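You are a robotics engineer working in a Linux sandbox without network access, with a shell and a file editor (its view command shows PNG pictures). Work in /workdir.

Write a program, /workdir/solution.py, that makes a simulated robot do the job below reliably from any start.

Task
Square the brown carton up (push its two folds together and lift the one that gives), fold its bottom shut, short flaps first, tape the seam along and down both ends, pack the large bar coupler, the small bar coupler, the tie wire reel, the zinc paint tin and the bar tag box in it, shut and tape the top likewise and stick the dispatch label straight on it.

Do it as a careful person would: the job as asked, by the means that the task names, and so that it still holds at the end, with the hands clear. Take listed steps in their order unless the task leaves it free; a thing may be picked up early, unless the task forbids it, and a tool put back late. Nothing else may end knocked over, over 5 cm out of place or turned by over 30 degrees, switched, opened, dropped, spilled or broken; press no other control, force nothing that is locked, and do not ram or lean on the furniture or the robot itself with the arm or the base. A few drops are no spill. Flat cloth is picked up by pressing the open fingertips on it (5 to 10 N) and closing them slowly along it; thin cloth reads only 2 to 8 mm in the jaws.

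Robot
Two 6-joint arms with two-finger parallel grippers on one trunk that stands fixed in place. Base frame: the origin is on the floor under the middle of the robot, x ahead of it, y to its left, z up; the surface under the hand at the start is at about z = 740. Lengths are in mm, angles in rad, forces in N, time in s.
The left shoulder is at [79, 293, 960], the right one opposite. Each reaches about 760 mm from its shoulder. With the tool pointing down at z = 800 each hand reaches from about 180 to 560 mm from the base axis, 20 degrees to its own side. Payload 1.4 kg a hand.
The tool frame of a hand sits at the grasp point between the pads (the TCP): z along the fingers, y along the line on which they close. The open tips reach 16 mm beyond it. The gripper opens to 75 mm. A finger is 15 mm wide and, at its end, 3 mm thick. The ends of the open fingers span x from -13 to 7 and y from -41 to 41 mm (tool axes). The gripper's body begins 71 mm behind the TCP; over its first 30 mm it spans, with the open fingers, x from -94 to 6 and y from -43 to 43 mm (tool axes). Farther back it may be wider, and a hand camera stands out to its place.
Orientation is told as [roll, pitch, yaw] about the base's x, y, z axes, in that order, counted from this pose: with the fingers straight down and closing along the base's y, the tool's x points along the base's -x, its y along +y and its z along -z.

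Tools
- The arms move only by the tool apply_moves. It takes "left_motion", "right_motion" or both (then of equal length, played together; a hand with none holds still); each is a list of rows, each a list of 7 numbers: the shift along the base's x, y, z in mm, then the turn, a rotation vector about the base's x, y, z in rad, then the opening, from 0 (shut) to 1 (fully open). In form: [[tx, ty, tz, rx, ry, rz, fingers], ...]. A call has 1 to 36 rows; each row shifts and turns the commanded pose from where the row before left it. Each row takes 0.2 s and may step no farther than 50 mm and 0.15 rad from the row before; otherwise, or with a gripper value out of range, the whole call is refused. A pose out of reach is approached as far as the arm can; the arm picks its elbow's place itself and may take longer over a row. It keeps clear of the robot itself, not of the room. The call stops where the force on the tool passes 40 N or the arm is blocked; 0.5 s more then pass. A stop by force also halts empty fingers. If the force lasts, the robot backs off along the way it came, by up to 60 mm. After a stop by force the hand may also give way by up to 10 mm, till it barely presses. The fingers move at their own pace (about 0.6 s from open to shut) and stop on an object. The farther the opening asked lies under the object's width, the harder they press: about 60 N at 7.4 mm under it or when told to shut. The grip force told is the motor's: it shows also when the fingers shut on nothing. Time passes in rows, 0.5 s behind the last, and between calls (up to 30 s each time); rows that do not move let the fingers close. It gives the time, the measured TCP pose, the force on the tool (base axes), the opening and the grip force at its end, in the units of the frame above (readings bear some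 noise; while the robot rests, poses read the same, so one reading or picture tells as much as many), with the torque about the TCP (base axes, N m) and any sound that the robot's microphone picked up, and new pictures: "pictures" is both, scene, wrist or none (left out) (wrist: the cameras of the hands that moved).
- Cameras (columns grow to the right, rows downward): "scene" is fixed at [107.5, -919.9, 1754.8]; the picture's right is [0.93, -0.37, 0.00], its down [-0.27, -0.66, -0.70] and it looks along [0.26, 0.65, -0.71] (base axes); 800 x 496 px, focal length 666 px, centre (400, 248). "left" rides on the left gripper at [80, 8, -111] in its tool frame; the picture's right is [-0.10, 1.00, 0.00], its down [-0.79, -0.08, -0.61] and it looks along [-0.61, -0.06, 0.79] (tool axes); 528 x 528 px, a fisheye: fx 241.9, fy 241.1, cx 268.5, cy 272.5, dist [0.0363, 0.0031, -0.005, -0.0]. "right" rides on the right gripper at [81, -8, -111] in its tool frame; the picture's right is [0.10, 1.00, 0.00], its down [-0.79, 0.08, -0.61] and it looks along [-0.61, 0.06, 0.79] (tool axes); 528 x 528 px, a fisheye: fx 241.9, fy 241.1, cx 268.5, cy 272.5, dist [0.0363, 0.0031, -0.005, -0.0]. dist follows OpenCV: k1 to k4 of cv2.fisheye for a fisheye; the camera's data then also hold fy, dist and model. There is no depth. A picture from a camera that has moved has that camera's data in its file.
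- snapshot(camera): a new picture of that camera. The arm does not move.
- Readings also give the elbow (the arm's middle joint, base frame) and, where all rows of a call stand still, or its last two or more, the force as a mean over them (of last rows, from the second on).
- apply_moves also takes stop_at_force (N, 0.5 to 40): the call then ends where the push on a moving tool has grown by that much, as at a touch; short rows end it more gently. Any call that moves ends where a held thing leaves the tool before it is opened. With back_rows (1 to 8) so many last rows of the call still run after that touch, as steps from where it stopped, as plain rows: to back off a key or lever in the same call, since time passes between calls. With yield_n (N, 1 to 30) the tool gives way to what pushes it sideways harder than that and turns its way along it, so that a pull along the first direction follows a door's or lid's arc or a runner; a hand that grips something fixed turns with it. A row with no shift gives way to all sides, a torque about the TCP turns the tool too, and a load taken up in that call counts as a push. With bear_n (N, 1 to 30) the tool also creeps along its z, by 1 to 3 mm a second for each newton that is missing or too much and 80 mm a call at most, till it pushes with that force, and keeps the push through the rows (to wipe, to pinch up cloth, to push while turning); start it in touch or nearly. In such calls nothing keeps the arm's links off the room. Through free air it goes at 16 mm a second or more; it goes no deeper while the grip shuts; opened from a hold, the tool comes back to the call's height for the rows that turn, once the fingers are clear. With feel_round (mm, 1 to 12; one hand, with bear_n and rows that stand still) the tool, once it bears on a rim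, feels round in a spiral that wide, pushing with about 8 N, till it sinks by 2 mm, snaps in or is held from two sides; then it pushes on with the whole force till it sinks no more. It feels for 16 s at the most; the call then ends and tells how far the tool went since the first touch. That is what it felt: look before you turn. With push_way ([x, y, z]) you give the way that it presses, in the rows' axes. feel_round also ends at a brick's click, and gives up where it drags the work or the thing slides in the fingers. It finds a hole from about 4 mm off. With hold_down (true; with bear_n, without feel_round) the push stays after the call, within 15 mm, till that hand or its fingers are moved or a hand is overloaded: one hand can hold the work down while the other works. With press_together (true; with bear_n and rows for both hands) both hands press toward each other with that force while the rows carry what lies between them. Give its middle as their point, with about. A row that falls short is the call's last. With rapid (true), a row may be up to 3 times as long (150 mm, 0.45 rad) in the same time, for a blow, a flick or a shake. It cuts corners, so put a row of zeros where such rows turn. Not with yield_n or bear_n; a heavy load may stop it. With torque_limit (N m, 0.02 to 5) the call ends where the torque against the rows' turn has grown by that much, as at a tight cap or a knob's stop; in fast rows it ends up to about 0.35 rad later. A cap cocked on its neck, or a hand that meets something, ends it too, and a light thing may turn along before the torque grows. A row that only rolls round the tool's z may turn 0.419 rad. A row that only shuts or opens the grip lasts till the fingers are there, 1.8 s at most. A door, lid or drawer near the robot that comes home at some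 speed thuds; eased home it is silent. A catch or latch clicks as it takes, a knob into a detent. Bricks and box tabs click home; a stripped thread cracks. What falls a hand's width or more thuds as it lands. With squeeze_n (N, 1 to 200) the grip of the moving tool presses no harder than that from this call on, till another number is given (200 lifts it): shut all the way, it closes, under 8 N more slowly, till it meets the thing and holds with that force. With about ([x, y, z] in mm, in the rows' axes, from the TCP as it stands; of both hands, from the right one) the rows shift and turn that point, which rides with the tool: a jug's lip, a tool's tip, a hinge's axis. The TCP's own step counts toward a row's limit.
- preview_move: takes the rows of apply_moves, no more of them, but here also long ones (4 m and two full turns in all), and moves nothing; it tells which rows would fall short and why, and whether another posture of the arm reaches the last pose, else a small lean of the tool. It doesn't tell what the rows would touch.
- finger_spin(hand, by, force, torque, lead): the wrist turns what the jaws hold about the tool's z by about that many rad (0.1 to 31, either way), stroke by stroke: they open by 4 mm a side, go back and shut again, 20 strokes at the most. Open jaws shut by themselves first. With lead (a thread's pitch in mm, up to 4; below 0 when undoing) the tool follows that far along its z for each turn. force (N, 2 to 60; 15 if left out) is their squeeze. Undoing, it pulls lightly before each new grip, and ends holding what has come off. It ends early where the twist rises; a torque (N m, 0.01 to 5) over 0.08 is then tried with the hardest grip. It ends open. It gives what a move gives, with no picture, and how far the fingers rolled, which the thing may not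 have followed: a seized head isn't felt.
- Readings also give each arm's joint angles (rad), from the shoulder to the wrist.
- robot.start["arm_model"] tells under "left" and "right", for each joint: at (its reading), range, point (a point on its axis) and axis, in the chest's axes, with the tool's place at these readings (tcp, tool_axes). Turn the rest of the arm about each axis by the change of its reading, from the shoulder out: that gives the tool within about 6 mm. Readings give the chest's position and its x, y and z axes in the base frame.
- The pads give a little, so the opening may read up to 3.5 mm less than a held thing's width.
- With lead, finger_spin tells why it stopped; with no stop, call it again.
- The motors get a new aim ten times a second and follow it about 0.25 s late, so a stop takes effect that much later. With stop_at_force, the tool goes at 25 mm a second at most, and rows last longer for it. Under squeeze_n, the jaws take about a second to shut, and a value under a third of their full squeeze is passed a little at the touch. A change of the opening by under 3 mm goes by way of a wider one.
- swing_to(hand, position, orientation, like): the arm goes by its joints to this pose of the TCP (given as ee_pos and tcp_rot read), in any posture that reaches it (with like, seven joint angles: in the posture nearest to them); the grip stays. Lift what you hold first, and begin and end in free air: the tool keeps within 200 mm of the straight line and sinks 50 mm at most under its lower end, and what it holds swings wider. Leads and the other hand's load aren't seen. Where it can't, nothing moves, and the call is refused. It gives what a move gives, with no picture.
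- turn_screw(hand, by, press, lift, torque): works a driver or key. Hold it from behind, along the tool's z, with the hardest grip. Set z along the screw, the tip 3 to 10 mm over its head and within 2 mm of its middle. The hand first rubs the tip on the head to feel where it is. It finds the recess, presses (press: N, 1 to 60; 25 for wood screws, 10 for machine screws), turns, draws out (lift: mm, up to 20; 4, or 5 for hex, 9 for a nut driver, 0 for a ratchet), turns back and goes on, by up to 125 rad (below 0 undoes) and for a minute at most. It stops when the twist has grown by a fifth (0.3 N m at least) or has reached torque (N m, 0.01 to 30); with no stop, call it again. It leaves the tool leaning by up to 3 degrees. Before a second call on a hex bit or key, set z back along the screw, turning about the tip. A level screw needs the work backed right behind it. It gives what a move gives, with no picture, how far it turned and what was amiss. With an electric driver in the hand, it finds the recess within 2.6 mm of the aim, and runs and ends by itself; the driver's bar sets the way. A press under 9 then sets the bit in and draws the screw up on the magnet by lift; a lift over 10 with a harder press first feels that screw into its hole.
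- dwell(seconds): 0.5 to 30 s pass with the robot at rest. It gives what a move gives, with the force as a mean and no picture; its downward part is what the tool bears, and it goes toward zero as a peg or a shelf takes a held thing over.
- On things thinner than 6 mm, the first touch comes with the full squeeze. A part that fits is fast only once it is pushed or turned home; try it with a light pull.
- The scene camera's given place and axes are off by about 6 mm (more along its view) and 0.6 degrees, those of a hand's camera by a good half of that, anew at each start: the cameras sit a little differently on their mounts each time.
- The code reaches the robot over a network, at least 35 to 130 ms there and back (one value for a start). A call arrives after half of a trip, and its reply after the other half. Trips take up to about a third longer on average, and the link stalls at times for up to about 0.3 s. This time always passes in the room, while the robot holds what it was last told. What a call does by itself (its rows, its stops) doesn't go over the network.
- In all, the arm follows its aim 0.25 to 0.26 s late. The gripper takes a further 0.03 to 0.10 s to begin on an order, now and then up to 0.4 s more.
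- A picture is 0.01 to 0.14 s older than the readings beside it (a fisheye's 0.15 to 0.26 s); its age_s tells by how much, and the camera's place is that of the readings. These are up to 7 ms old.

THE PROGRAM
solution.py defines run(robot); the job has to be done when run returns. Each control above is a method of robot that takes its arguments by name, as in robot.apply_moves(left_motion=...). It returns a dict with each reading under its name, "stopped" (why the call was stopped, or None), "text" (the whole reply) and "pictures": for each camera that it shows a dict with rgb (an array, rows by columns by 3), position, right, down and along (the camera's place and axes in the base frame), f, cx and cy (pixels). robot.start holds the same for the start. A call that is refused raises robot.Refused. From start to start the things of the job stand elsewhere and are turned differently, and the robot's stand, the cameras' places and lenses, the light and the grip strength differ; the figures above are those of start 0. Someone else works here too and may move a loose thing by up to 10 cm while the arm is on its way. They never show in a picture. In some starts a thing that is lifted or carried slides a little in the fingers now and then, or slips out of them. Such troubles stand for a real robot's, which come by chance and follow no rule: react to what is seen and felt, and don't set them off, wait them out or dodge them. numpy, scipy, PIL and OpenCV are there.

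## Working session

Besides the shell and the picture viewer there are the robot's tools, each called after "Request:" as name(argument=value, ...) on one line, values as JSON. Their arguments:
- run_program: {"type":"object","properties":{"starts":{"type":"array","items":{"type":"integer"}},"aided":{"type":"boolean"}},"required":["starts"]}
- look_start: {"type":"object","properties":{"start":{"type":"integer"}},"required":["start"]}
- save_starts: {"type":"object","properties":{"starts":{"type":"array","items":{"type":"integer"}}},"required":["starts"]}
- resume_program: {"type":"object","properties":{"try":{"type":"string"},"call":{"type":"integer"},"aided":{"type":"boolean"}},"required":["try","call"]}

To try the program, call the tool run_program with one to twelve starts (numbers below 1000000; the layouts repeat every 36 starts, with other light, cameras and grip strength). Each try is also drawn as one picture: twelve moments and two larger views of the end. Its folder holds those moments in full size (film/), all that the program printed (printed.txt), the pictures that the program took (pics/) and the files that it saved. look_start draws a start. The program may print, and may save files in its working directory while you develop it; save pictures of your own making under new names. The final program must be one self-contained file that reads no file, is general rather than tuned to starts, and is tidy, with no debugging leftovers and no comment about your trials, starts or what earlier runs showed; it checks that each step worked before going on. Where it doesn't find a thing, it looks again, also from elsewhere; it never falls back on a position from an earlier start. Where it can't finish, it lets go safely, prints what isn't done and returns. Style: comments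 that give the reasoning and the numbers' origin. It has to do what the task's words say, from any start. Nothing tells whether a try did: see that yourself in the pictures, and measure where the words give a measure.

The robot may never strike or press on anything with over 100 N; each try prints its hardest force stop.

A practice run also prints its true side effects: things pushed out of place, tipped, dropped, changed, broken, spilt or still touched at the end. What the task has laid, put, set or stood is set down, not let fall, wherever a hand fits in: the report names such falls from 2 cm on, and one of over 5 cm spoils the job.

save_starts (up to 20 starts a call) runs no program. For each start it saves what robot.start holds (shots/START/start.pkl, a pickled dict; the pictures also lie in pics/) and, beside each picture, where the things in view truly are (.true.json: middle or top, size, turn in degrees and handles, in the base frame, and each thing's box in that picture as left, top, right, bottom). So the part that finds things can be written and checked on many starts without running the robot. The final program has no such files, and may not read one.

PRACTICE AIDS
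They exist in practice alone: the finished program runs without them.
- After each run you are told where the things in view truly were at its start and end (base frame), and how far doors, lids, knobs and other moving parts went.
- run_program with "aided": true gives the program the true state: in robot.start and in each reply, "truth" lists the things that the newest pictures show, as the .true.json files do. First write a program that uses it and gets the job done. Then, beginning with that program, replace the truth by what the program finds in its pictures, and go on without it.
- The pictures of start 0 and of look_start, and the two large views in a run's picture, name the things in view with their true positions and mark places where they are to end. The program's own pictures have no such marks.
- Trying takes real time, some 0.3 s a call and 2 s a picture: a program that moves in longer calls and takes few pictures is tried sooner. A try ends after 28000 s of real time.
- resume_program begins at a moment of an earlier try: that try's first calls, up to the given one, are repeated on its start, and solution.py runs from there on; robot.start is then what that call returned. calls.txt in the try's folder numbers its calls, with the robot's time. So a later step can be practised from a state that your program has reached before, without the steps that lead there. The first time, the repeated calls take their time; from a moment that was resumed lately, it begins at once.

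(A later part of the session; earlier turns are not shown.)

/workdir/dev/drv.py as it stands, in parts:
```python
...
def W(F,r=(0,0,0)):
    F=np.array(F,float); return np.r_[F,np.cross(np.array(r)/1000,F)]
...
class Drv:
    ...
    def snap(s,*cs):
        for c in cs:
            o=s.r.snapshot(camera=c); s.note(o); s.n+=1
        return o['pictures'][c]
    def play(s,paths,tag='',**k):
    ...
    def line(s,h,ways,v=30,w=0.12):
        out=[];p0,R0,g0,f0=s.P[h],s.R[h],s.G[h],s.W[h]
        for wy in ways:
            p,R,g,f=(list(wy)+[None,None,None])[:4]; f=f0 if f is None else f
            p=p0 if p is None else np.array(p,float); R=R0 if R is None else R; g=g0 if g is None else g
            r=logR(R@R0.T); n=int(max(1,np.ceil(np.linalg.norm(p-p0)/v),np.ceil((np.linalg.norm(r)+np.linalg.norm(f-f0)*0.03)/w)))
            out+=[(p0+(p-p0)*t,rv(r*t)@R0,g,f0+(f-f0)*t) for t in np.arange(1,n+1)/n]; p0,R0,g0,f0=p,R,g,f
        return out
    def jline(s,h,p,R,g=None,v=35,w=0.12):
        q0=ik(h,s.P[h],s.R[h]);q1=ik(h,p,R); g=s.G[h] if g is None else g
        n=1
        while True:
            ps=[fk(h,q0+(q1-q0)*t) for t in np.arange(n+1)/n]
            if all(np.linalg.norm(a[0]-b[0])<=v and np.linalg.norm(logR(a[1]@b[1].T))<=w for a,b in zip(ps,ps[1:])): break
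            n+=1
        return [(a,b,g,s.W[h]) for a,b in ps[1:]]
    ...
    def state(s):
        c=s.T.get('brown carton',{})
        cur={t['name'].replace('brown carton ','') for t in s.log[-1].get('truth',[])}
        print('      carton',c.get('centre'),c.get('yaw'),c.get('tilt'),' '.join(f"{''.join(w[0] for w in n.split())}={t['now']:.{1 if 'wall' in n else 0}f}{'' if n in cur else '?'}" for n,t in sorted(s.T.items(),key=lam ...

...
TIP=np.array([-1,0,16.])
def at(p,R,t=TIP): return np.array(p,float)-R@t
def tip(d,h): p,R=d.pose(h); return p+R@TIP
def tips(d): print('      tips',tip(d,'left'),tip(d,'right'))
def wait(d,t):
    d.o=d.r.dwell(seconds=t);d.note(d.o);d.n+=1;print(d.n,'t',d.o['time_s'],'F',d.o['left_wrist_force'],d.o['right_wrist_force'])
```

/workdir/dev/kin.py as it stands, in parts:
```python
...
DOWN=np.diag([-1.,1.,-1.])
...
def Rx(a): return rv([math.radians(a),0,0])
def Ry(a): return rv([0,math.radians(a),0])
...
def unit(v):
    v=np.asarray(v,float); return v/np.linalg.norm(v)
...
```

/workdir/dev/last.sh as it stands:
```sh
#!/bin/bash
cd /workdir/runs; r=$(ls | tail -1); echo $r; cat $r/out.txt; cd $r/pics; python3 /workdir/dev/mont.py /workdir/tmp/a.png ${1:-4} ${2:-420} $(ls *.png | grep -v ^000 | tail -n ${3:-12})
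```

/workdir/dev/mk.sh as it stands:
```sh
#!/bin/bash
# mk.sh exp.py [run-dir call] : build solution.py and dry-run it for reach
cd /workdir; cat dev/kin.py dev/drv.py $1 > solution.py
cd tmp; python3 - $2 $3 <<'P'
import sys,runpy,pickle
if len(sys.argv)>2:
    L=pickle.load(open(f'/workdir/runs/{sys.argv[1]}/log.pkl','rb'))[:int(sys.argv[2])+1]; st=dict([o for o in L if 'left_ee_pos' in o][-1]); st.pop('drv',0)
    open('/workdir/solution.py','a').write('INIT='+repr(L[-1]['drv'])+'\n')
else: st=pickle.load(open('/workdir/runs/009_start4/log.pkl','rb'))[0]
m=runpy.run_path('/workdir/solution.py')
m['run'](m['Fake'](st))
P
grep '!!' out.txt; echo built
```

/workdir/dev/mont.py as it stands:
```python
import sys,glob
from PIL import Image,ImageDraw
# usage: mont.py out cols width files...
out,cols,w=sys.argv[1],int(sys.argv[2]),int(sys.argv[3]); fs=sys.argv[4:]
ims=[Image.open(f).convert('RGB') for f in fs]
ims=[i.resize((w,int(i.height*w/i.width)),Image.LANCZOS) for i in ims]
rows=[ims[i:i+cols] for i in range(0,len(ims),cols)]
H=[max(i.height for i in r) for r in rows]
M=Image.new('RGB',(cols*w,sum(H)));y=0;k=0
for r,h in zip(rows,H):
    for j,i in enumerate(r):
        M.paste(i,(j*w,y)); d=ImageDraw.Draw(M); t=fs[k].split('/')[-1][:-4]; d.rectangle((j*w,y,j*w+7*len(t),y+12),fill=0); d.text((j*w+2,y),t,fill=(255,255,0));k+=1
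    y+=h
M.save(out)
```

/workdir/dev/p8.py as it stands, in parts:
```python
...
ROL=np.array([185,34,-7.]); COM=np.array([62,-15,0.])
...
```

View /workdir/tmp/a.png

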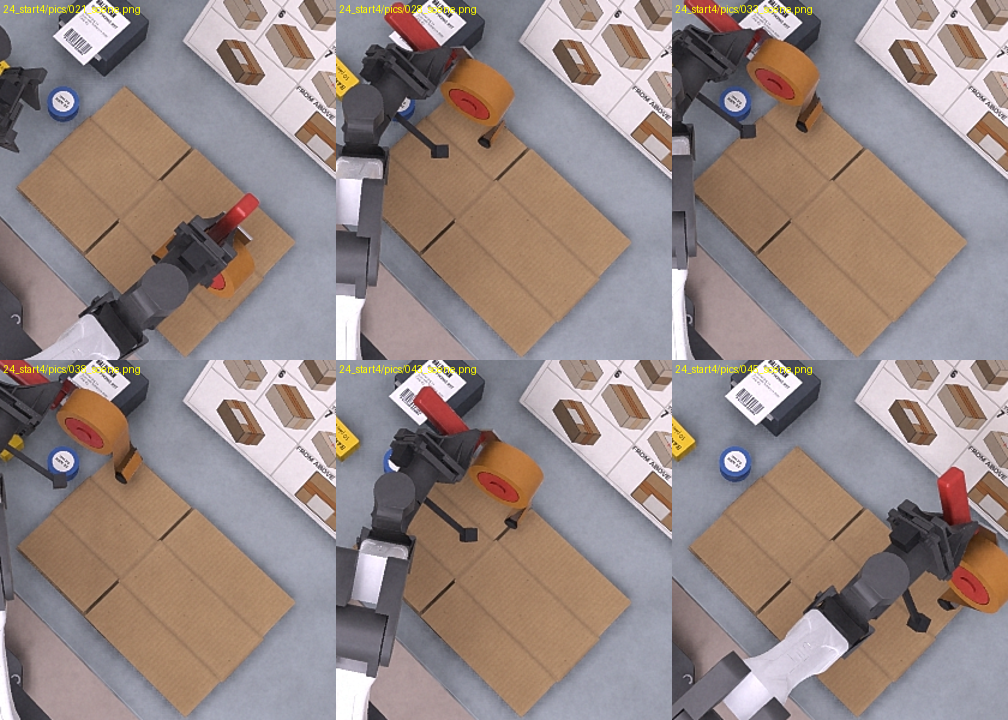

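```bash
cd /workdir
cat runs/010_start4/out.txt | cut -c1-150 | grep -v "^ *\*\*" | head -60; ls runs/010_start4; cat dev/p3.py | head -40
```

```text
1 t4.1  l [426.   -3.4 846.4] err [1.9 1.6 3.3] [-0.  -0.2 -0. ] F [-0.8, 0.7, 0.7] gap 0.0 42.0
1 t4.1  r [ 448.2 -485.1  846.2] err [-0.9 -2.5  1.5] [-0.2  0.2 -0.3] F [-1.4, 1.7, 0.4] gap 0.0 36.4
2 t5.5  l [427.   -5.2 753.4] err [ 2.9 -0.2  4.2] [-0.1 -0.3 -0. ] F [-0.9, 0.4, -0.1] gap 0.0 42.4
2 t5.5  r [ 449.2 -485.5  757.8] err [ 0.1 -2.9  3.1] [-0.4 -0.  -0.2] F [-1.5, 1.0, 1.1] gap 0.0 36.7
3 t7.8  l [427.6 -41.1 752.6] err [3.5 6.9 3.4] [0.5 0.  0.2] F [-2.0, 2.1, 1.7] gap 0.0 42.7
      tips [433.5 -48.  739.3] [ 454.9 -483.2  743.2]
      carton [457.0, -165.0, 742.0] -87.0 0 bbf=0 fbf=0 lbf=0 ftf=0 ltf=0 bw=178.0 lw=2.0
4 t9.4  l [449.9 -34.6 757.6] err [0.8 0.4 2.4] [-0.1 -0.4  0.3] F [-1.2, 0.6, 0.0] gap 0.0 42.2
5 t10.4  l [451.2 -41.  752.4] err [2.1 2.  3.3] [-0.1 -0.2 -0.1] F [-0.9, 0.8, 0.0] gap 0.0 42.2
      tips [457.1 -48.  739.3] [ 454.8 -483.1  743.1]
      carton [457.0, -166.0, 742.0] -87.0 0 bbf=0 fbf=0 lbf=0 ftf=0 ltf=0 bw=178.0 lw=2.0
6 t11.6 a2 l [452.7 -38.2 752.2] err [ 3.6 -2.2  2.1] [-0.4 -0.7  0.2] F [0.4, -2.2, 1.7] gap 0.0 42.6
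6 t11.6 a2 r [ 452.4 -474.7  757.4] err [  2.4 -12.9   3.2] [-2.2 -0.5 -0.7] F [0.9, -3.8, 3.3] gap 0.0 37.5
      tips [458.8 -45.2 739.2] [ 458.5 -472.9  742.7]
      carton [457.0, -166.0, 742.0] -87.0 0 bbf=0 fbf=0 lbf=0 ftf=0 ltf=0 bw=178.0 lw=2.0
7 t12.9 a2 l [448.5 -48.7 756. ] err [ -0.6 -12.7   5.8] [-3.  -0.8 -1.2] F [0.3, 5.7, 0.6] gap 0.0 42.0
7 t12.9 a2 r [ 451.8 -463.4  757.3] err [ 1.9 -1.7  3. ] [-0.1 -0.5 -0. ] F [0.7, -8.1, 1.3] gap 0.0 36.8
      tips [454.4 -56.5 743.3] [ 457.9 -461.   742.7]
      carton [457.0, -173.0, 742.0] -87.0 0 bbf=0 fbf=0 lbf=0 ftf=0 ltf=0 bw=178.0 lw=2.0
8 t14.0 a2 l [448.7 -50.2 757.9] err [ -0.4 -14.2   7.7] [-3.1 -0.9 -1.5] F [-0.8, 12.6, 0.7] gap 0.0 42.1
8 t14.0 a2 r [ 451.8 -461.1  756.6] err [1.9 0.6 2.3] [ 0.5 -0.4  0.1] F [-1.2, -12.5, 1.7] gap 0.0 36.9
      tips [454.6 -58.1 745.2] [ 457.8 -458.6  741.9]
      carton [457.0, -172.0, 742.0] -87.0 0 bbf=0 fbf=0 lbf=0 ftf=0 ltf=0 bw=178.0 lw=2.0
9 t15.1 a6 l [447.6 -48.6 756.4] err [ -1.5 -12.6   6.3] [-2.6 -0.6 -1.3] F [-0.7, 14.1, 2.7] gap 0.0 42.5
9 t15.1 a6 r [ 448.3 -459.   762.4] err [-1.6  1.9 -3.9] [1.  0.  0.7] F [1.5, -14.1, -1.1] gap 0.0 37.0
      tips [453.5 -56.3 743.7] [ 454.2 -456.5  747.6]
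      carton [455.0, -170.0, 743.0] -87.0 1 bbf=0 fbf=0 lbf=0 ftf=0 ltf=0 bw=178.0 lw=2.0
10 t16.1 a10 l [447.6 -48.5 756.4] err [ -1.5 -12.5   6.3] [-2.6 -0.6 -1.3] F [-0.3, 13.5, 1.9] gap 0.0 42.0
10 t16.1 a10 r [ 449.1 -458.3  773.9] err [-0.8  0.8 -4.2] [0.4 0.1 0.9] F [1.1, -14.1, -0.2] gap 0.0 36.7
      tips [453.5 -56.2 743.7] [ 455.  -456.3  759.1]
      carton [456.0, -170.0, 746.0] -87.0 2 bbf=0 fbf=0 lbf=0 ftf=0 ltf=0 bw=178.0 lw=2.0
14 t17.4 a15 l [448.3 -46.5 755.9] err [ -0.8 -10.5   5.7] [-2.2 -0.4 -1. ] F [-0.8, 10.0, 1.3] gap 0.0 41.5
14 t17.4 a15 r [ 450.3 -455.8  787.7] err [ 0.3 -0.1 -5. ] [ 0.2 -0.1  0.7] F [0.6, -11.2, -0.3] gap 0.0 36.8
      tips [454.2 -54.2 743. ] [ 456.2 -454.2  772.9]
      carton [457.0, -169.0, 750.0] -87.0 4 bbf=0 fbf=0? lbf=0 rbf=-0 ftf=0? ltf=0 bw=178.0 lw=2.0 rw=2.0
15 t18.5 a20 l [448.5 -45.1 755.4] err [-0.6 -9.1  5.2] [-1.9 -0.4 -1. ] F [-0.2, 10.1, 2.9] gap 0.0 41.8
15 t18.5 a20 r [ 450.8 -453.9  804.1] err [ 0.8 -2.7 -2.9] [-0.2 -0.4  0.5] F [1.3, -10.7, 0.6] gap 0.0 37.1
      tips [454.4 -52.6 742.5] [ 456.8 -452.8  789.3]
      carton [457.0, -168.0, 755.0] -87.0 6 bbf=0 fbf=0? lbf=0 rbf=-0 ftf=0? ltf=0 bw=178.0 lw=2.0 rw=2.0
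16 t19.9 a30 l [448.7 -43.4 755. ] err [-0.4 -7.4  4.8] [-1.6 -0.2 -0.8] F [-1.7, 7.3, 1.9] gap 0.0 42.6
16 t19.9 a30 r [ 452.1 -447.7  830.9] err [ 2.1 -9.3 -3.2] [-1.4 -0.5  0.2] F [2.4, -9.4, -0.1] gap 0.0 37.1
      tips [454.6 -50.8 742. ] [ 458.1 -447.7  816.1]
      carton [457.0, -166.0, 763.0] -87.0 10 bbf=0 fbf=0? lbf=0 rbf=-0 ftf=0? ltf=0 bw=178.0 lw=2.1 rw=2.0
17 t21.8 a45 l [449.  -38.7 753.2] err [-0.1 -2.7  3. ] [-0.6  0.2 -0.4] F [-0.3, 5.1, 1.7] gap 0.0 41.6
17 t21.8 a45 r [ 455.5 -431.7  871.4] err [  5.5 -20.8   1.7] [-4.  -1.5 -1. ] F [0.0, -8.5, 2.1] gap 0.0 37.3
      tips [454.8 -45.9 740.1] [ 461.7 -433.6  856.8]
      carton [460.0, -158.0, 775.0] -87.0 16 bbf=0 fbf=0 lbf=0 rbf=-0 ftf=0? ltf=0 bw=177.9 lw=2.1 rw=2.1
21 t24.0 a60 l [449.4 -37.  753. ] err [ 0.2 -1.   2.8] [-0.2  0.4 -0.2] F [-1.7, 5.1, 2.6] gap 0.0 41.8
21 t24.0 a60 r [ 462.2 -414.   910.3] err [ 12.2 -38.7  13.2] [-8.2 -3.7 -2.3] F [1.6, -12.6, 4.3] gap 0.0 36.7
      tips [455.1 -44.1 739.8] [ 468.9 -418.2  896.3]
      carton [462.0, -153.0, 786.0] -86.0 22 bbf=0 fbf=0 lbf=0 rbf=-0 ftf=0 ltf=0 bw=177.9 lw=2.1 rw=2.1?
22 t25.8 a75 l [449.5 -36.  752.9] err [ 0.4 -0.   2.8] [-0.2  0.6 -0.2] F [-1.8, 5.7, 4.6] gap 0.0 41.7
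22 t25.8 a75 r [ 465.7 -394.9  943.3] err [ 15.8 -61.1  29. ] [-12.3  -5.6  -4.3] F [0.5, -15.5, 6.7] gap 0.0 36.5
      tips [455.2 -43.1 739.7] [ 472.6 -401.2  930.3]
      carton [463.0, -147.0, 797.0] -85.0 27 bbf=0 fbf=0 lbf=0 rbf=-0 ftf=0 ltf=0 bw=177.9 lw=2.1 rw=2.1?
23 t27.3 a85 l [449.6 -35.6 752.8] err [0.5 0.4 2.7] [ 0.   0.6 -0.1] F [-1.6, 6.1, 5.0] gap 0.0 41.6
23 t27.3 a85 r [ 468.3 -380.   964.5] err [ 18.3 -75.7  44.9] [-16.   -7.1  -5.6] F [0.3, -18.3, 10.2] gap 0.0 36.4
      tips [455.3 -42.6 739.6] [ 475.3 -387.9  952.5]
      carton [463.0, -143.0, 803.0] -84.0 31 bbf=0 fbf=0 lbf=0 rbf=-0 ftf=0 ltf=0 bw=177.9 lw=2.1 rw=2.1?
24 t28.7 a95 l [450.  -33.8 752.8] err [0.9 2.2 2.7] [0.1 0.7 0.1] F [-0.7, 5.3, 4.0] gap 0.0 41.6
calls.txt
film
film.png
log.pkl
out.txt
pics
printed.txt
solution.py
def exp(d):
    RL=Rx(-45)@Ry(-10)@DOWN; RR=Rx(35)@Ry(-20)@DOWN
    TL=np.array([-1,0,16]);TR=np.array([-1,0,16])
    def tl(p,R=RL): return np.array(p,float)-R@TL
    def tr(p,R=RR): return np.array(p,float)-R@TR
    def tips(): print('      tips',d.pose('left')[0]+d.pose('left')[1]@TL,d.pose('right')[0]+d.pose('right')[1]@TR)
    d.play({'left':d.jline('left',tl([428,-15,830]),RL,0),'right':d.jline('right',tr([430,-450,810]),RR,0)})
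    d.play({'left':d.line('left',[(tl([428,-15,750]),)]),'right':d.line('right',[(tr([430,-450,750]),)])})
    z=738
    d.play({'left':d.line('left',[(tl([428,-15,z-3]),)]),'right':d.line('right',[(tr([430,-450,z]),)])});tips()
    for s in (15,30,45,60,75,90,105):
        A=Rx(-s*0.19)@Ry(s*0.08)@RL;B=Rx(s*0.19)@Ry(s*0.08)@RR
        o=d.play({'left':d.line('left',[(tl([428-s*.3,-25-s,z-3],A),A)],5),'right':d.line('right',[(tr([430-s*.3,-435+s,z],B),B)],5)});tips();d.state()
        if d.T['left wall']['now']>10 or o['stopped']: break
    d.snap('left','right','scene')
```

```bash
cd /workdir && cat > dev/p9.py <<'E'
def lw(d):
    d.snap('scene');d.state(); return d.T.get('left wall',{}).get('now',0)
def exp(d):
    RL=Rx(-33)@Ry(-10)@DOWN; RR=Rx(33)@Ry(-10)@DOWN; X=432
    def wp(p,R,F=(0,0,0)): return (at(p,R),R,0,W(F,R@TIP))
    def both(l,r,v=20,**k): 
        o=d.play({'left':d.line('left',[l],v),'right':d.line('right',[r],v)},**k);tips(d);return o
    d.play({'left':d.jline('left',at([X,-5,820],RL),RL,0),'right':d.jline('right',at([X,-455,820],RR),RR,0)})
    both(wp([X,-5,748],RL),wp([X,-455,748],RR))
    both(wp([X,-5,740],RL,(0,0,-3)),wp([X,-455,740],RR,(0,0,-3)),4)
    zl=tip(d,'left')[2];zr=tip(d,'right')[2]
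    z=zr+7
    both(wp([X,-22,zl],RL,(0,0,-1)),wp([X,-450,z],RR),5)
    for i in range(2):
        z+=zr+7-tip(d,'right')[2]
        both(wp([X,-24,zl],RL,(0,0,-1)),wp([X,-446+4*i,z],RR),5)
    both(wp([X,-26,zl],RL,(0,-3,-2)),wp([X,-432,z],RR,(0,3,0)),5);lw(d)
    both(wp([X,-26,zl],RL,(0,-6,-3)),wp([X,-432,z],RR,(0,6,0)),5);lw(d)
    for f in(6,9,12,15,18,21):
        both(wp([X,-26,zl],RL,(0,-f,-3)),wp([X,-432,z+25],RR,(0,f,.5-f*.075)),5);wait(d,1)
        if lw(d)>6: break
    d.snap('left','right')
E
bash dev/mk.sh dev/p9.py 2>&1 | tail
```

```text
built
```

Request:
run_program(starts=[4], aided=true)

```text
start 4: the program ran to its end; ended at 21 s after 21 calls; force stops 0; side effects: wk carton is still touched; wk carton right is still touched; wk carton back is still touched; picture: runs/025_start4/film.png
truly, at the start (base frame, mm): brown carton middle [460.0, -145.0, 742.0], turned -90.0 degrees; large bar coupler middle [297.0, 89.0, 756.0], turned -177.0 degrees; brown carton inside top [415.0, -145.0, 828.0], turned -90.0 degrees; small bar coupler middle [340.0, 220.0, 753.0], turned -120.0 degrees; tie wire reel middle [488.0, 22.0, 755.0], turned 95.0 degrees; zinc paint tin middle [362.0, 138.0, 760.0], turned 86.0 degrees; bar tag box middle [444.0, 137.0, 755.0], turned 88.0 degrees; dispatch label middle [605.0, 70.0, 815.0], turned -90.0 degrees; brown carton left bottom flap middle [370.0, -110.0, 749.0], turned to 0.0 degrees (shut 90.0, open 0.0); brown carton front bottom flap middle [366.0, -145.0, 742.0], turned to 0.0 degrees (shut 90.0, open 0.0); brown carton left wall middle [460.0, -110.0, 749.0], turned to 2.0 degrees (shut 90.0, open 0.0); label feeder middle [631.0, 70.0, 777.0], turned -90.0 degrees;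 brown carton back bottom flap middle [366.0, -315.0, 752.0], turned to 0.0 degrees (shut 90.0, open 0.0); brown carton left top flap middle [550.0, -110.0, 749.0], turned to 0.0 degrees (shut 90.0, open 0.0); brown carton back wall middle [460.0, -315.0, 752.0], turned to 178.0 degrees (shut 90.0, open 0.0); brown carton front top flap middle [554.0, -145.0, 742.0], turned to 0.0 degrees (shut 90.0, open 0.0)
truly, at the end (base frame, mm): brown carton middle [460.0, -145.0, 742.0], turned -90.0 degrees; large bar coupler middle [297.0, 89.0, 756.0], turned -177.0 degrees; brown carton inside top [416.0, -145.0, 828.0], turned -90.0 degrees; small bar coupler middle [340.0, 220.0, 753.0], turned -120.0 degrees; tie wire reel middle [488.0, 22.0, 755.0], turned 95.0 degrees; zinc paint tin middle [362.0, 138.0, 760.0], turned 86.0 degrees; bar tag box middle [444.0, 137.0, 755.0], turned 88.0 degrees; dispatch label middle [605.0, 70.0, 815.0], turned -90.0 degrees; brown carton left wall middle [460.0, -108.0, 762.0], turned to 11.0 degrees (shut 90.0, open 0.0); brown carton right wall middle [460.0, -349.0, 758.0], turned to 11.0 degrees (shut 90.0, open 0.0); brown carton left bottom flap middle [370.0, -108.0, 762.0], turned to 0.0 degrees (shut 90.0, open 0.0); brown carton right bottom flap middle [370.0, -349.0, 758.0], turned to -0.0 degrees (shut 90.0, open 0.0); brown carton back wall middle [460.0, -312.0, 778.0], turned to 169.0 degrees (shut 90.0, open 0.0); brown carton back bottom flap middle [367.0, -312.0, 778.0], turned to 0.0 degrees (shut 90.0, open 0.0); brown carton front bottom flap middle [367.0, -145.0, 742.0], turned to 0.0 degrees (shut 90.0, open 0.0); brown carton left top flap middle [550.0, -108.0, 762.0], turned to 0.0 degrees (shut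 90.0, open 0.0)
truly, parts that move: brown carton left bottom flap turns from 90 (shut) to 0 (open) degrees: 0 at the start, 0 to 0 on the way, 0 at the end; brown carton front bottom flap turns from 90 (shut) to 0 (open) degrees: 0 at the start, 0 to 0 on the way, 0 at the end; brown carton left wall turns from 90 (shut) to 0 (open) degrees: 2 at the start, 2 to 11 on the way, 11 at the end; brown carton back bottom flap turns from 90 (shut) to 0 (open) degrees: 0 at the start, 0 to 0 on the way, 0 at the end; brown carton left top flap turns from 90 (shut) to 0 (open) degrees: 0 at the start, 0 to 0 on the way, 0 at the end; brown carton back wall turns from 90 (shut) to 0 (open) degrees: 178 at the start, 169 to 178 on the way, 169 at the end; brown carton front top flap turns from 90 (shut) to 0 (open) degrees: 0 at the start, 0 to 0 on the way, -0 at the end; brown carton back top flap turns from 90 (shut) to 0 (open) degrees: 0 at the start, 0 to 0 on the way, 0 at the end
```

```bash
cd /workdir && bash dev/last.sh 3 420 3 | cut -c1-110
```

```text
025_start4
1 t4.0  l [429.6   4.3 836.1] err [1.4 0.8 3. ] [ 0.3 -0.6  0.2] F [-1.0, 0.8, 0.7] gap 0.0 42.0
1 t4.0  r [ 428.3 -464.2  834.6] err [ 0.  -0.7  1.5] [-0.3  0.1 -0.1] F [-1.9, 2.3, 0.6] gap 0.0 36.4
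2 t5.5  l [430.8   3.7 765.3] err [2.6 0.2 4.3] [ 0.4 -0.5  0.2] F [-0.7, 1.0, 0.2] gap 0.0 42.8
2 t5.5  r [ 428.6 -464.8  763.5] err [ 0.4 -1.3  2.4] [-0.6 -0.  -0. ] F [0.3, -1.2, 1.2] gap 0.0 37.1
      tips [434.8  -4.7 752.2] [ 432.4 -456.5  750.4]
3 t6.5  l [426.    9.  751.3] err [-2.3  5.5 -1.7] [1.4 0.8 0.4] F [0.0, 0.2, 4.3] gap 0.0 41.7
3 t6.5  r [ 428.6 -466.5  755. ] err [ 0.4 -3.   2. ] [-0.8 -0.2  0.1] F [-0.6, -0.8, 5.6] gap 0.0 37.4
      tips [429.6   0.8 738. ] [ 432.4 -458.2  741.9]
4 t8.0  l [427.1  -7.6 752.1] err [-1.1  5.9  1. ] [1.  0.9 0.1] F [0.2, 1.0, 0.2] gap 0.0 42.5
4 t8.0  r [ 428.2 -458.7  757.7] err [-0.  -0.2 -4.2] [ 0.1  0.2 -0.1] F [0.6, -0.6, -0.6] gap 0.0 36.5
      tips [430.7 -15.9 738.8] [ 432.  -450.2  744.7]
5 t9.0  l [427.3  -8.  751.9] err [-0.9  7.5  0.8] [1.  1.  0.2] F [-1.1, 2.4, 1.7] gap 0.0 42.6
5 t9.0  r [ 425.5 -454.   762.9] err [-2.7  0.4 -3.3] [ 0.2  0.5 -0.1] F [0.4, -0.4, -0.8] gap 0.0 36.9
      tips [430.9 -16.3 738.6] [ 429.2 -445.5  749.8]
6 t9.8  l [427.4  -8.1 751.9] err [-0.8  7.4  0.8] [1.  1.  0.2] F [-0.7, 1.6, 1.6] gap 0.0 42.2
6 t9.8  r [ 426.4 -450.8  761.9] err [-1.8 -0.3 -3.3] [ 0.2  0.5 -0. ] F [2.0, -1.9, 0.0] gap 0.0 37.1
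      tips [431.  -16.4 738.6] [ 430.1 -442.2  748.8]
7 t11.1  l [427.9 -18.2 752.3] err [-0.3 -0.7  1.2] [-0.3  0.3 -0.5] F [-0.4, 1.6, 1.4] gap 0.0 42.2
7 t11.1  r [ 426.6 -442.3  763.8] err [-1.6 -1.8 -1.4] [0.3 0.  0. ] F [1.9, -5.5, -0.1] gap 0.0 37.1
      tips [431.5 -26.8 739.2] [ 430.4 -433.7  750.8]
      carton [460.0, -145.0, 742.0] -90.0 0 bbf=0 fbf=0 lbf=0 btf=0? ftf=0 ltf=0 bw=178.0 lw=2.0
9 t12.0  l [427.8 -19.3 752.5] err [-0.4 -1.8  1.4] [-0.4  0.3 -0.6] F [1.2, 6.2, 3.8] gap 0.0 41.7
9 t12.0  r [ 426.1 -440.8  764.2] err [-2.1 -0.3 -1. ] [ 0.4 -0.   0. ] F [0.2, -6.2, 0.2] gap 0.0 37.5
      tips [431.4 -27.9 739.5] [ 429.9 -432.2  751.2]
      carton [460.0, -144.0, 742.0] -90.0 0 bbf=0 fbf=0 lbf=0 btf=0? ftf=0 ltf=0 bw=178.0 lw=2.0
11 t13.8  l [427.7 -19.2 752.3] err [-0.5 -1.7  1.2] [-0.4  0.3 -0.6] F [0.6, 4.9, 2.8] gap 0.0 41.9
11 t13.8  r [ 425.9 -440.   786.5] err [-2.4  0.5 -3.7] [0.6 0.2 0. ] F [0.6, -5.5, -0.8] gap 0.0 37.2
      tips [431.3 -27.8 739.3] [ 429.6 -431.4  773.5]
12 t 15.4 F [0.6, 5.7, 3.5] [0.0, -6.0, -0.3]
      carton [460.0, -144.0, 748.0] -90.0 3 bbf=0 fbf=0 lbf=0 btf=0? ftf=-0 ltf=0 bw=178.0 lw=2.0
14 t16.3  l [427.6 -19.9 752.5] err [-0.6 -2.3  1.4] [-0.5  0.3 -0.6] F [-2.2, 9.6, 3.7] gap 0.0 42.1
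14 t16.3  r [ 427.2 -438.5  789.7] err [-1.1  2.  -0.5] [0.8 0.3 0.1] F [-0.3, -7.6, -1.2] gap 0.0 36.8
      tips [431.2 -28.5 739.5] [ 430.9 -429.8  776.8]
15 t 17.9 F [-0.8, 8.5, 3.9] [0.1, -8.7, -1.1]
      carton [460.0, -144.0, 749.0] -90.0 3 bbf=0 fbf=0 lbf=0 btf=0? ftf=-0 ltf=0 bw=177.6 lw=2.4
17 t18.9  l [428. -21. 753.] err [-0.2 -3.5  2. ] [-0.9  0.  -0.6] F [0.5, 11.5, 3.5] gap 0.0 42.1
17 t18.9  r [ 427.5 -436.4  790.5] err [-0.8  4.1  0.3] [1.2 0.4 0. ] F [-1.8, -10.2, 0.8] gap 0.0 37.0
      tips [431.7 -29.8 740.1] [ 431.1 -427.7  777.6]
18 t 20.5 F [1.4, 10.1, 3.3] [0.5, -11.1, 0.6]
      carton [460.0, -145.0, 742.0] -90.0 0 bbf=0 fbf=0 lbf=0 btf=0? ftf=-0 ltf=0 bw=169.0 lw=11.0
```

```bash
cd /workdir
cat > dev/p10.py <<'E'
def lw(d):
    d.snap('scene');d.state(); return d.T.get('left wall',{}).get('now',0)
def exp(d):
    RL=Rx(-33)@Ry(-10)@DOWN; RR=Rx(33)@Ry(-10)@DOWN; X=432
    def wp(p,R,F=(0,0,0)): return (at(p,R),R,0,W(F,R@TIP))
    def both(l,r,v=20,**k): 
        o=d.play({'left':d.line('left',l,v),'right':d.line('right',r,v)},**k);tips(d);return o
    def arc(t,f):
        t=math.radians(t); C=np.array([X,-262-170*math.cos(t),743.5+170*math.sin(t)]); u=unit([X,-25,743.5]-C)
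        return wp([X,-26,738],Rx(-max(0,math.degrees(t)-88))@RL,(0,-f*u[1]*.7,-2)),wp(C,Rx(math.degrees(t)*.1)@RR,u*f)
    t0=11
    for t,f in((20,8),(35,6),(50,5),(70,4),(90,4),(105,4),(120,4)):
        w=[arc(x,f) for x in np.linspace(t0,t,4)[1:]];t0=t
        both([a for a,b in w],[b for a,b in w],8);wait(d,1);lw(d)
    d.snap('left','right')
E
bash dev/mk.sh dev/p10.py 025_start4 18 2>&1 | tail
```

```text
built
```

Request:
resume_program(try="025_start4", call=18, aided=true)

```text
start 4: the program ran to its end; ended at 47 s after 23 calls; force stops 0; side effects: wk carton is still touched; wk carton back is still touched; wk carton left is still touched; wk reel is still touched; picture: runs/026_start4/film.png
truly, at the start (base frame, mm): brown carton middle [460.0, -145.0, 742.0], turned -90.0 degrees; large bar coupler middle [297.0, 89.0, 756.0], turned -177.0 degrees; brown carton inside top [415.0, -145.0, 828.0], turned -90.0 degrees; small bar coupler middle [340.0, 220.0, 753.0], turned -120.0 degrees; tie wire reel middle [488.0, 22.0, 755.0], turned 95.0 degrees; zinc paint tin middle [362.0, 138.0, 760.0], turned 86.0 degrees; bar tag box middle [444.0, 137.0, 755.0], turned 88.0 degrees; dispatch label middle [605.0, 70.0, 815.0], turned -90.0 degrees; brown carton left bottom flap middle [370.0, -110.0, 749.0], turned to 0.0 degrees (shut 90.0, open 0.0); brown carton front bottom flap middle [366.0, -145.0, 742.0], turned to 0.0 degrees (shut 90.0, open 0.0); brown carton left wall middle [460.0, -110.0, 749.0], turned to 2.0 degrees (shut 90.0, open 0.0); label feeder middle [631.0, 70.0, 777.0], turned -90.0 degrees; brown carton back bottom flap middle [366.0, -315.0, 752.0], turned to 0.0 degrees (shut 90.0, open 0.0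); brown carton left top flap middle [550.0, -110.0, 749.0], turned to 0.0 degrees (shut 90.0, open 0.0); brown carton back wall middle [460.0, -315.0, 752.0], turned to 178.0 degrees (shut 90.0, open 0.0); brown carton front top flap middle [554.0, -145.0, 742.0], turned to 0.0 degrees (shut 90.0, open 0.0)
truly, at the end (base frame, mm): brown carton middle [460.0, -153.0, 753.0], turned -90.0 degrees; large bar coupler middle [297.0, 89.0, 756.0], turned -177.0 degrees; brown carton inside top [416.0, -161.0, 840.0], turned -90.0 degrees; small bar coupler middle [340.0, 220.0, 753.0], turned -120.0 degrees; tie wire reel middle [489.0, 21.0, 755.0], turned 97.0 degrees; zinc paint tin middle [362.0, 138.0, 760.0], turned 86.0 degrees; bar tag box middle [444.0, 137.0, 755.0], turned 88.0 degrees; dispatch label middle [605.0, 70.0, 815.0], turned -90.0 degrees; brown carton left wall middle [461.0, 17.0, 834.0], turned to 130.4 degrees (shut 90.0, open 0.0); brown carton left bottom flap middle [371.0, 17.0, 835.0], turned to 0.0 degrees (shut 90.0, open 0.0); brown carton right wall middle [460.0, -225.0, 815.0], turned to 130.4 degrees (shut 90.0, open 0.0); brown carton right bottom flap middle [370.0, -225.0, 815.0], turned to -0.0 degrees (shut 90.0, open 0.0); brown carton back wall middle [461.0, -55.0, 895.0], turned to 49.6 degrees (shut 90.0, open 0.0); brown carton left top flap middle [551.0, 17.0, 834.0], turned to 0.0 degrees (shut 90.0, open 0.0); brown carton back bottom flap middle [367.0, -55.0, 896.0], turned to 0.0 degrees (shut 90.0, open 0.0); brown carton front bottom flap middle [366.0, -153.0, 754.0], turned to 0.4 degrees (shut 90.0, open 0.0)
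truly, parts that move: brown carton left bottom flap turns from 90 (shut) to 0 (open) degrees: 0 at the start, 0 to 0 on the way, 0 at the end; brown carton front bottom flap turns from 90 (shut) to 0 (open) degrees: 0 at the start, 0 to 0.4 on the way, 0.4 at the end; brown carton left wall turns from 90 (shut) to 0 (open) degrees: 2 at the start, 2 to 130.4 on the way, 130.4 at the end; brown carton back bottom flap turns from 90 (shut) to 0 (open) degrees: 0 at the start, 0 to 0 on the way, 0 at the end; brown carton left top flap turns from 90 (shut) to 0 (open) degrees: 0 at the start, 0 to 0 on the way, 0 at the end; brown carton back wall turns from 90 (shut) to 0 (open) degrees: 178 at the start, 49.6 to 178 on the way, 49.6 at the end; brown carton front top flap turns from 90 (shut) to 0 (open) degrees: 0 at the start, 0 to 0.1 on the way, 0.1 at the end; brown carton back top flap turns from 90 (shut) to 0 (open) degrees: 0 at the start, 0 to 0 on the way, 0 at the end
```

```bash
cd /workdir && bash dev/last.sh 3 420 3 | cut -c1-110
```

```text
026_start4
19 t22.4  l [428.2 -19.2 752.3] err [-0.  -1.7  1.2] [-0.5  0.  -0.5] F [0.4, 5.8, 2.4] gap 0.0 42.2
19 t22.4  r [ 427.9 -435.2  809.4] err [-0.3 -4.5 -5. ] [-1.1  0.1  0.3] F [0.3, -8.0, 0.1] gap 0.0 37.2
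      tips [431.9 -27.8 739.3] [ 431.6 -426.4  796.5]
20 t 24.0 F [-0.6, 6.1, 3.1] [0.2, -8.6, 0.3]
      carton [461.0, -144.0, 747.0] -90.0 3 bbf=0 fbf=0 lbf=0 btf=0? ftf=-0 ltf=0 bw=168.8 lw=11.2
22 t26.0  l [428.2 -18.7 752.3] err [-0.  -1.2  1.2] [-0.5  0.2 -0.3] F [0.2, 4.4, 3.6] gap 0.0 42.4
22 t26.0  r [ 433.6 -427.4  845. ] err [  5.4 -16.9  -8.5] [-3.7 -1.6  0.1] F [0.6, -8.2, 1.3] gap 0.0 37.2
      tips [431.9 -27.3 739.3] [ 437.7 -419.   832. ]
23 t 27.6 F [-0.2, 4.4, 2.6] [1.0, -8.5, 1.1]
      carton [462.0, -143.0, 757.0] -89.0 7 bbf=0 fbf=0 lbf=0 btf=0? ftf=-0 ltf=0 bw=168.3 lw=11.7
25 t29.6  l [428.4 -17.5 752.1] err [0.2 0.  1. ] [-0.4  0.  -0.3] F [1.3, 3.2, 0.7] gap 0.0 42.2
25 t29.6  r [ 432.4 -386.4  882.2] err [ 4.2 -5.5 -3.8] [-1.4 -1.4  0.2] F [1.6, -7.4, 3.2] gap 0.0 37.5
      tips [432.1 -26.1 739.1] [ 436.5 -377.1  869.8]
26 t 31.1 F [0.8, 2.3, 1.8] [0.5, -4.6, 2.7]
      carton [462.0, -144.0, 742.0] -89.0 0 bbf=0 fbf=0 lbf=0 rbf=-0 btf=0? ftf=0? ltf=0 bw=132.5 lw=47.5 rw=4
28 t33.8  l [428.3 -17.3 752. ] err [0.1 0.2 0.9] [-0.4  0.1 -0.1] F [-0.1, 2.2, 2.3] gap 0.0 42.5
28 t33.8  r [ 429.  -328.2  917.5] err [0.8 2.  2.4] [ 0.8 -0.5  0.1] F [1.9, -3.5, 3.5] gap 0.0 37.5
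      tips [432.  -25.9 739. ] [ 432.9 -318.   905.8]
29 t 35.4 F [0.0, 3.0, 1.6] [0.7, -2.4, 3.0]
      carton [461.0, -145.0, 743.0] -90.0 0 bbf=0 fbf=0 lbf=0 rbf=-0 btf=0? ftf=0? ltf=0 bw=108.3 lw=71.7 rw=7
31 t37.9  l [428.3 -16.7 751.9] err [0.1 0.3 1.2] [ 0.4  0.2 -0.1] F [0.4, 1.0, 2.0] gap 0.0 42.5
31 t37.9  r [ 428.1 -268.5  926.5] err [-0.1  3.9  1.4] [1.  0.2 0.3] F [1.7, -1.3, 2.7] gap 0.0 37.1
      tips [432.1 -25.6 739.1] [ 431.8 -257.9  915.1]
32 t 39.5 F [-0.2, 1.8, 2.0] [0.3, -2.0, 1.7]
      carton [461.0, -145.0, 743.0] -90.0 1 bbf=0 fbf=0 lbf=0 rbf=-0 btf=0? ftf=0? ltf=0 bw=87.1 lw=92.9 rw=92
34 t41.5  l [428.7 -17.9 755.3] err [ 0.5 -3.8  7.3] [-0.2 -1.2 -1. ] F [-0.2, 0.2, 4.2] gap 0.0 42.0
34 t41.5  r [ 425.5 -223.3  917.3] err [-2.7  5.5 -1.7] [0.8 1.1 0.4] F [1.4, -1.4, 1.1] gap 0.0 37.3
      tips [432.5 -29.9 745.4] [ 429.  -212.3  906. ]
35 t 43.1 F [-0.9, 1.5, 5.1] [0.6, -0.5, 1.0]
      carton [460.0, -149.0, 747.0] -90.0 2 bbf=0 fbf=0 lbf=0 rbf=-0 btf=0? ftf=0? ltf=0 bw=68.3 lw=111.7 rw=1
37 t45.1  l [430.7 -19.2 762.4] err [ 2.5 -7.3 17.8] [-2.1 -2.8 -2.2] F [-2.5, 2.1, 6.1] gap 0.0 42.0
37 t45.1  r [ 424.4 -185.1  897.6] err [-3.9  2.9 -4.1] [-0.1  0.9  0.4] F [0.6, -0.6, 1.2] gap 0.0 36.8
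      tips [434.2 -33.7 756.6] [ 427.9 -174.   886.5]
38 t 46.7 F [-2.2, 1.2, 7.0] [1.5, -1.4, 0.9]
      carton [460.0, -153.0, 753.0] -90.0 5 bbf=0 fbf=0 lbf=0 rbf=-0 btf=0? ftf=0? ltf=0 bw=49.6 lw=130.4 rw=1
```

View /workdir/tmp/a.png

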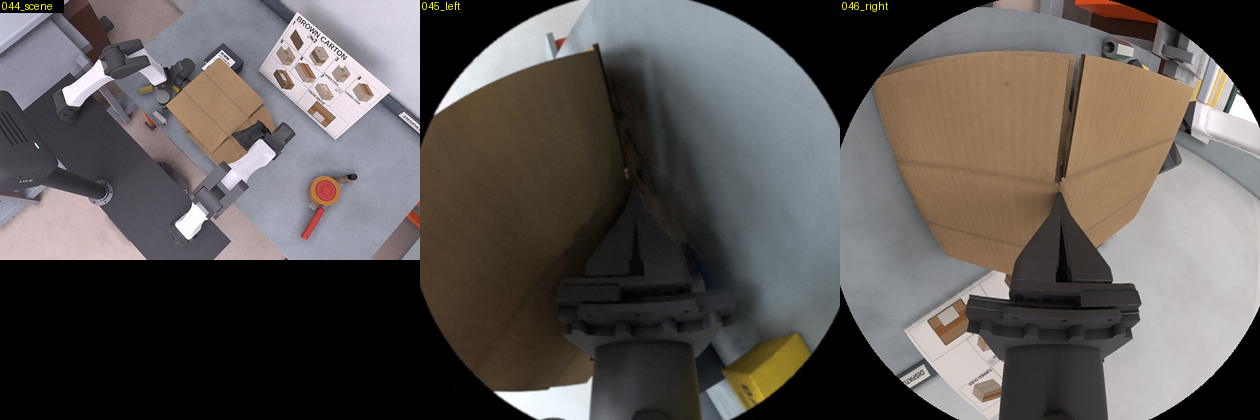

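```bash
cd /workdir && cat > dev/p11.py <<'E'
def lw(d):
    d.snap('scene');d.state(); return d.T.get('left wall',{}).get('now',0)
def exp(d):
    RL=Rx(-33)@Ry(-10)@DOWN; RR=Rx(33)@Ry(-10)@DOWN; X=432
    def wp(p,R,F=(0,0,0)): return (at(p,R),R,0,W(F,R@TIP))
    def R(r,v=20,**k):
        o=d.play({'right':d.line('right',r,v)},**k);tips(d);return o
    d.play({'left':d.line('left',[wp([X,-5,750],RL),wp([380,150,900],RL)],20)});lw(d)
    def arc(t,F,yb=-262,up=0):
        a=math.radians(t); C=np.array([X,yb-170*math.cos(a),743.5+170*math.sin(a)+up])
        return wp(C,Rx(33-(t-90)*.4)@Ry(-10)@DOWN,F)
    def tang(t,f,r): a=math.radians(t); return np.array([0,math.sin(a),math.cos(a)])*f+np.array([0,math.cos(a),-math.sin(a)])*r
    for tm in(110,125,140):
        R([arc(t,tang(t,1,4)) for t in np.arange(95,tm+1,5)],8);wait(d,1);lw(d)
        R([arc(t,(0,0,0),up=(tm-t)*.3) for t in np.arange(tm,50,-5)],8);wait(d,1);a=lw(d)
        if a<20: a=50
        R([arc(a-4,(0,0,0),up=20),arc(a-4,(0,0,0),up=3)]+[arc(t,tang(t,0.5,2)+[0,0,-2]) for t in np.arange(a,91,5)],8);lw(d)
E
bash dev/mk.sh dev/p11.py 026_start4 32 2>&1 | tail
```

```text
built
```

Request:
resume_program(try="026_start4", call=32, aided=true)

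```text
start 4: the program ran to its end; ended at 102 s after 27 calls; force stops 0; side effects: wk carton right is still touched; picture: runs/027_start4/film.png
truly, at the start (base frame, mm): brown carton middle [460.0, -145.0, 742.0], turned -90.0 degrees; large bar coupler middle [297.0, 89.0, 756.0], turned -177.0 degrees; brown carton inside top [415.0, -145.0, 828.0], turned -90.0 degrees; small bar coupler middle [340.0, 220.0, 753.0], turned -120.0 degrees; tie wire reel middle [488.0, 22.0, 755.0], turned 95.0 degrees; zinc paint tin middle [362.0, 138.0, 760.0], turned 86.0 degrees; bar tag box middle [444.0, 137.0, 755.0], turned 88.0 degrees; dispatch label middle [605.0, 70.0, 815.0], turned -90.0 degrees; brown carton left bottom flap middle [370.0, -110.0, 749.0], turned to 0.0 degrees (shut 90.0, open 0.0); brown carton front bottom flap middle [366.0, -145.0, 742.0], turned to 0.0 degrees (shut 90.0, open 0.0); brown carton left wall middle [460.0, -110.0, 749.0], turned to 2.0 degrees (shut 90.0, open 0.0); label feeder middle [631.0, 70.0, 777.0], turned -90.0 degrees; brown carton back bottom flap middle [366.0, -315.0, 752.0], turned to 0.0 degrees (shut 90.0, open 0.0); brown carton left top flap middle [550.0, -110.0, 749.0], turned to 0.0 degrees (shut 90.0, open 0.0); brown carton back wall middle [460.0, -315.0, 752.0], turned to 178.0 degrees (shut 90.0, open 0.0); brown carton front top flap middle [554.0, -145.0, 742.0], turned to 0.0 degrees (shut 90.0, open 0.0)
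truly, at the end (base frame, mm): brown carton middle [432.0, -117.0, 742.0], turned -106.0 degrees; large bar coupler middle [297.0, 89.0, 756.0], turned -177.0 degrees; brown carton inside top [389.0, -105.0, 828.0], turned -106.0 degrees; small bar coupler middle [340.0, 220.0, 753.0], turned -120.0 degrees; tie wire reel middle [491.0, 39.0, 755.0], turned 95.0 degrees; zinc paint tin middle [362.0, 138.0, 760.0], turned 86.0 degrees; bar tag box middle [444.0, 137.0, 755.0], turned 88.0 degrees; dispatch label middle [605.0, 70.0, 815.0], turned -90.0 degrees; brown carton right wall middle [394.0, -247.0, 827.0], turned to 81.2 degrees (shut 90.0, open 0.0); brown carton right top flap middle [480.0, -272.0, 827.0], turned to -0.0 degrees (shut 90.0, open 0.0); brown carton back wall middle [425.0, -142.0, 913.0], turned to 98.8 degrees (shut 90.0, open 0.0); brown carton back top flap middle [515.0, -168.0, 914.0], turned to -1.2 degrees (shut 90.0, open 0.0); brown carton right bottom flap middle [308.0, -221.0, 827.0], turned to -0.0 degrees (shut 90.0, open 0.0); brown carton left bottom flap middle [377.0, 13.0, 828.0], turned to 0.0 degrees (shut 90.0, open 0.0); brown carton back bottom flap middle [335.0, -116.0, 913.0], turned to 0.0 degrees (shut 90.0, open 0.0); brown carton left wall middle [463.0, -13.0, 828.0], turned to 81.2 degrees (shut 90.0, open 0.0)
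truly, parts that move: brown carton left bottom flap turns from 90 (shut) to 0 (open) degrees: 0 at the start, 0 to 0 on the way, 0 at the end; brown carton front bottom flap turns from 90 (shut) to 0 (open) degrees: 0 at the start, 0 to 2 on the way, 2 at the end; brown carton left wall turns from 90 (shut) to 0 (open) degrees: 2 at the start, 2 to 110.9 on the way, 81.2 at the end; brown carton back bottom flap turns from 90 (shut) to 0 (open) degrees: 0 at the start, 0 to 0 on the way, 0 at the end; brown carton left top flap turns from 90 (shut) to 0 (open) degrees: 0 at the start, 0 to 0 on the way, 0 at the end; brown carton back wall turns from 90 (shut) to 0 (open) degrees: 178 at the start, 48.4 to 178 on the way, 98.8 at the end; brown carton front top flap turns from 90 (shut) to 0 (open) degrees: 0 at the start, 0 to 0 on the way, 0 at the end; brown carton right wall turns from 90 (shut) to 0 (open) degrees: 11 at the start, 11 to 131.6 on the way, 81.2 at the end
```

```bash
cd /workdir && bash dev/last.sh 3 420 3 | cut -c1-130 | sed 's/bbf.*lw/lw/'
```

```text
027_start4
33 t43.0  l [376.9 159.2 909. ] err [ 0.7  0.7 -4.1] [ 0.4  0.5 -0.1] F [-0.4, -1.2, -1.3] gap 0.0 42.4
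      carton [461.0, -145.0, 742.0] -90.0 0 lw=92.3 rw=92.3
35 t45.6  r [ 425.1 -211.8  917.4] err [-3.1 -1.4  0. ] [ 0.1  0.7 -0.2] F [-0.5, 0.7, 2.6] gap 0.0 37.1
      tips [380.6 150.7 895.9] [ 428.7 -205.2  903.3]
36 t 47.2 F [-0.4, 0.5, -0.4] [-0.3, 0.8, 3.4]
      carton [461.0, -145.0, 742.0] -90.0 0 lw=110.9 rw=110.9
38 t52.9  r [ 427.7 -371.6  910. ] err [-0.5 -0.7  0.1] [-0.4  0.1  0.2] F [-1.6, 1.6, 0.0] gap 0.0 37.6
      tips [380.9 150.8 896.2] [ 431.4 -360.3  899.3]
39 t 54.5 F [1.2, 0.4, -0.1] [-0.6, -0.1, 0.0]
      carton [460.0, -137.0, 742.0] -91.0 0 lw=110.9? rw=48.4
41 t59.9  r [ 427.5 -220.   924.3] err [-0.8 -0.5  1.2] [0.3 0.  0.2] F [1.3, -0.5, -0.2] gap 0.0 37.3
      tips [380.6 151.4 896.8] [ 431.2 -213.   910.4]
      carton [460.0, -137.0, 742.0] -91.0 0 lw=48.4 rw=48.4
43 t64.1  r [ 422.1 -182.6  887.6] err [ -6.1 -13.   -9.9] [-2.7  1.5 -0.1] F [-1.3, -0.3, -0.1] gap 0.0 36.6
      tips [380.7 151.4 896.9] [ 425.5 -178.2  872.6]
44 t 65.7 F [-0.2, 0.7, 0.1] [-0.1, -0.6, -0.1]
      carton [460.0, -136.0, 742.0] -91.0 0 lw=47.2 rw=47.2
46 t72.6  r [ 427.9 -371.1  916.2] err [-0.4 -0.2  1.8] [-0.5 -0.1  0.2] F [-1.4, 1.8, 0.1] gap 0.0 37.1
      tips [380.8 151.4 897.2] [ 431.6 -359.7  905.5]
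47 t 74.2 F [0.2, 0.0, 0.6] [-0.8, 0.5, -0.5]
      carton [460.0, -136.0, 742.0] -91.0 0 lw=47.2? rw=47.2
49 t80.2  r [ 425.2 -285.7  914. ] err [ -3.   -6.7 -12.2] [-1.7  1.3  0.3] F [1.7, -1.9, 0.1] gap 0.0 37.0
      tips [380.9 151.1 897.3] [ 428.6 -277.4  900.8]
      carton [460.0, -125.0, 742.0] -92.0 0 lw=78.8 rw=78.8
51 t85.2  r [ 415.  -160.2  862.1] err [-13.2 -25.   -5.8] [-5.2  2.7 -0.7] F [0.5, -1.4, 2.8] gap 0.0 36.9
      tips [381.  151.2 897.4] [ 418.1 -158.2  846.5]
52 t 86.8 F [0.4, -0.4, -1.2] [0.0, -2.2, 1.3]
      carton [429.0, -122.0, 746.0] -107.0 2 lw=78.8? rw=131.6
55 t96.0  r [ 426.6 -370.4  921.3] err [-1.7  0.5  2.4] [-0.3 -0.   0.2] F [-1.3, 1.3, -1.1] gap 0.0 37.0
      tips [381.1 151.1 897.6] [ 430.3 -359.   910.6]
56 t 97.7 F [-0.6, 0.1, -1.7] [-0.4, 1.4, 0.0]
      carton [432.0, -117.0, 742.0] -106.0 0 lw=78.8 rw=78.8
58 t101.9  r [ 424.2 -279.2  915.6] err [ -4.   -5.  -10.8] [-1.4  1.2  0.5] F [-0.4, -0.8, 0.4] gap 0.0 36.6
      tips [381.2 151.2 897.8] [ 427.6 -270.9  902.4]
      carton [432.0, -117.0, 742.0] -106.0 0 lw=81.2 rw=81.2
```

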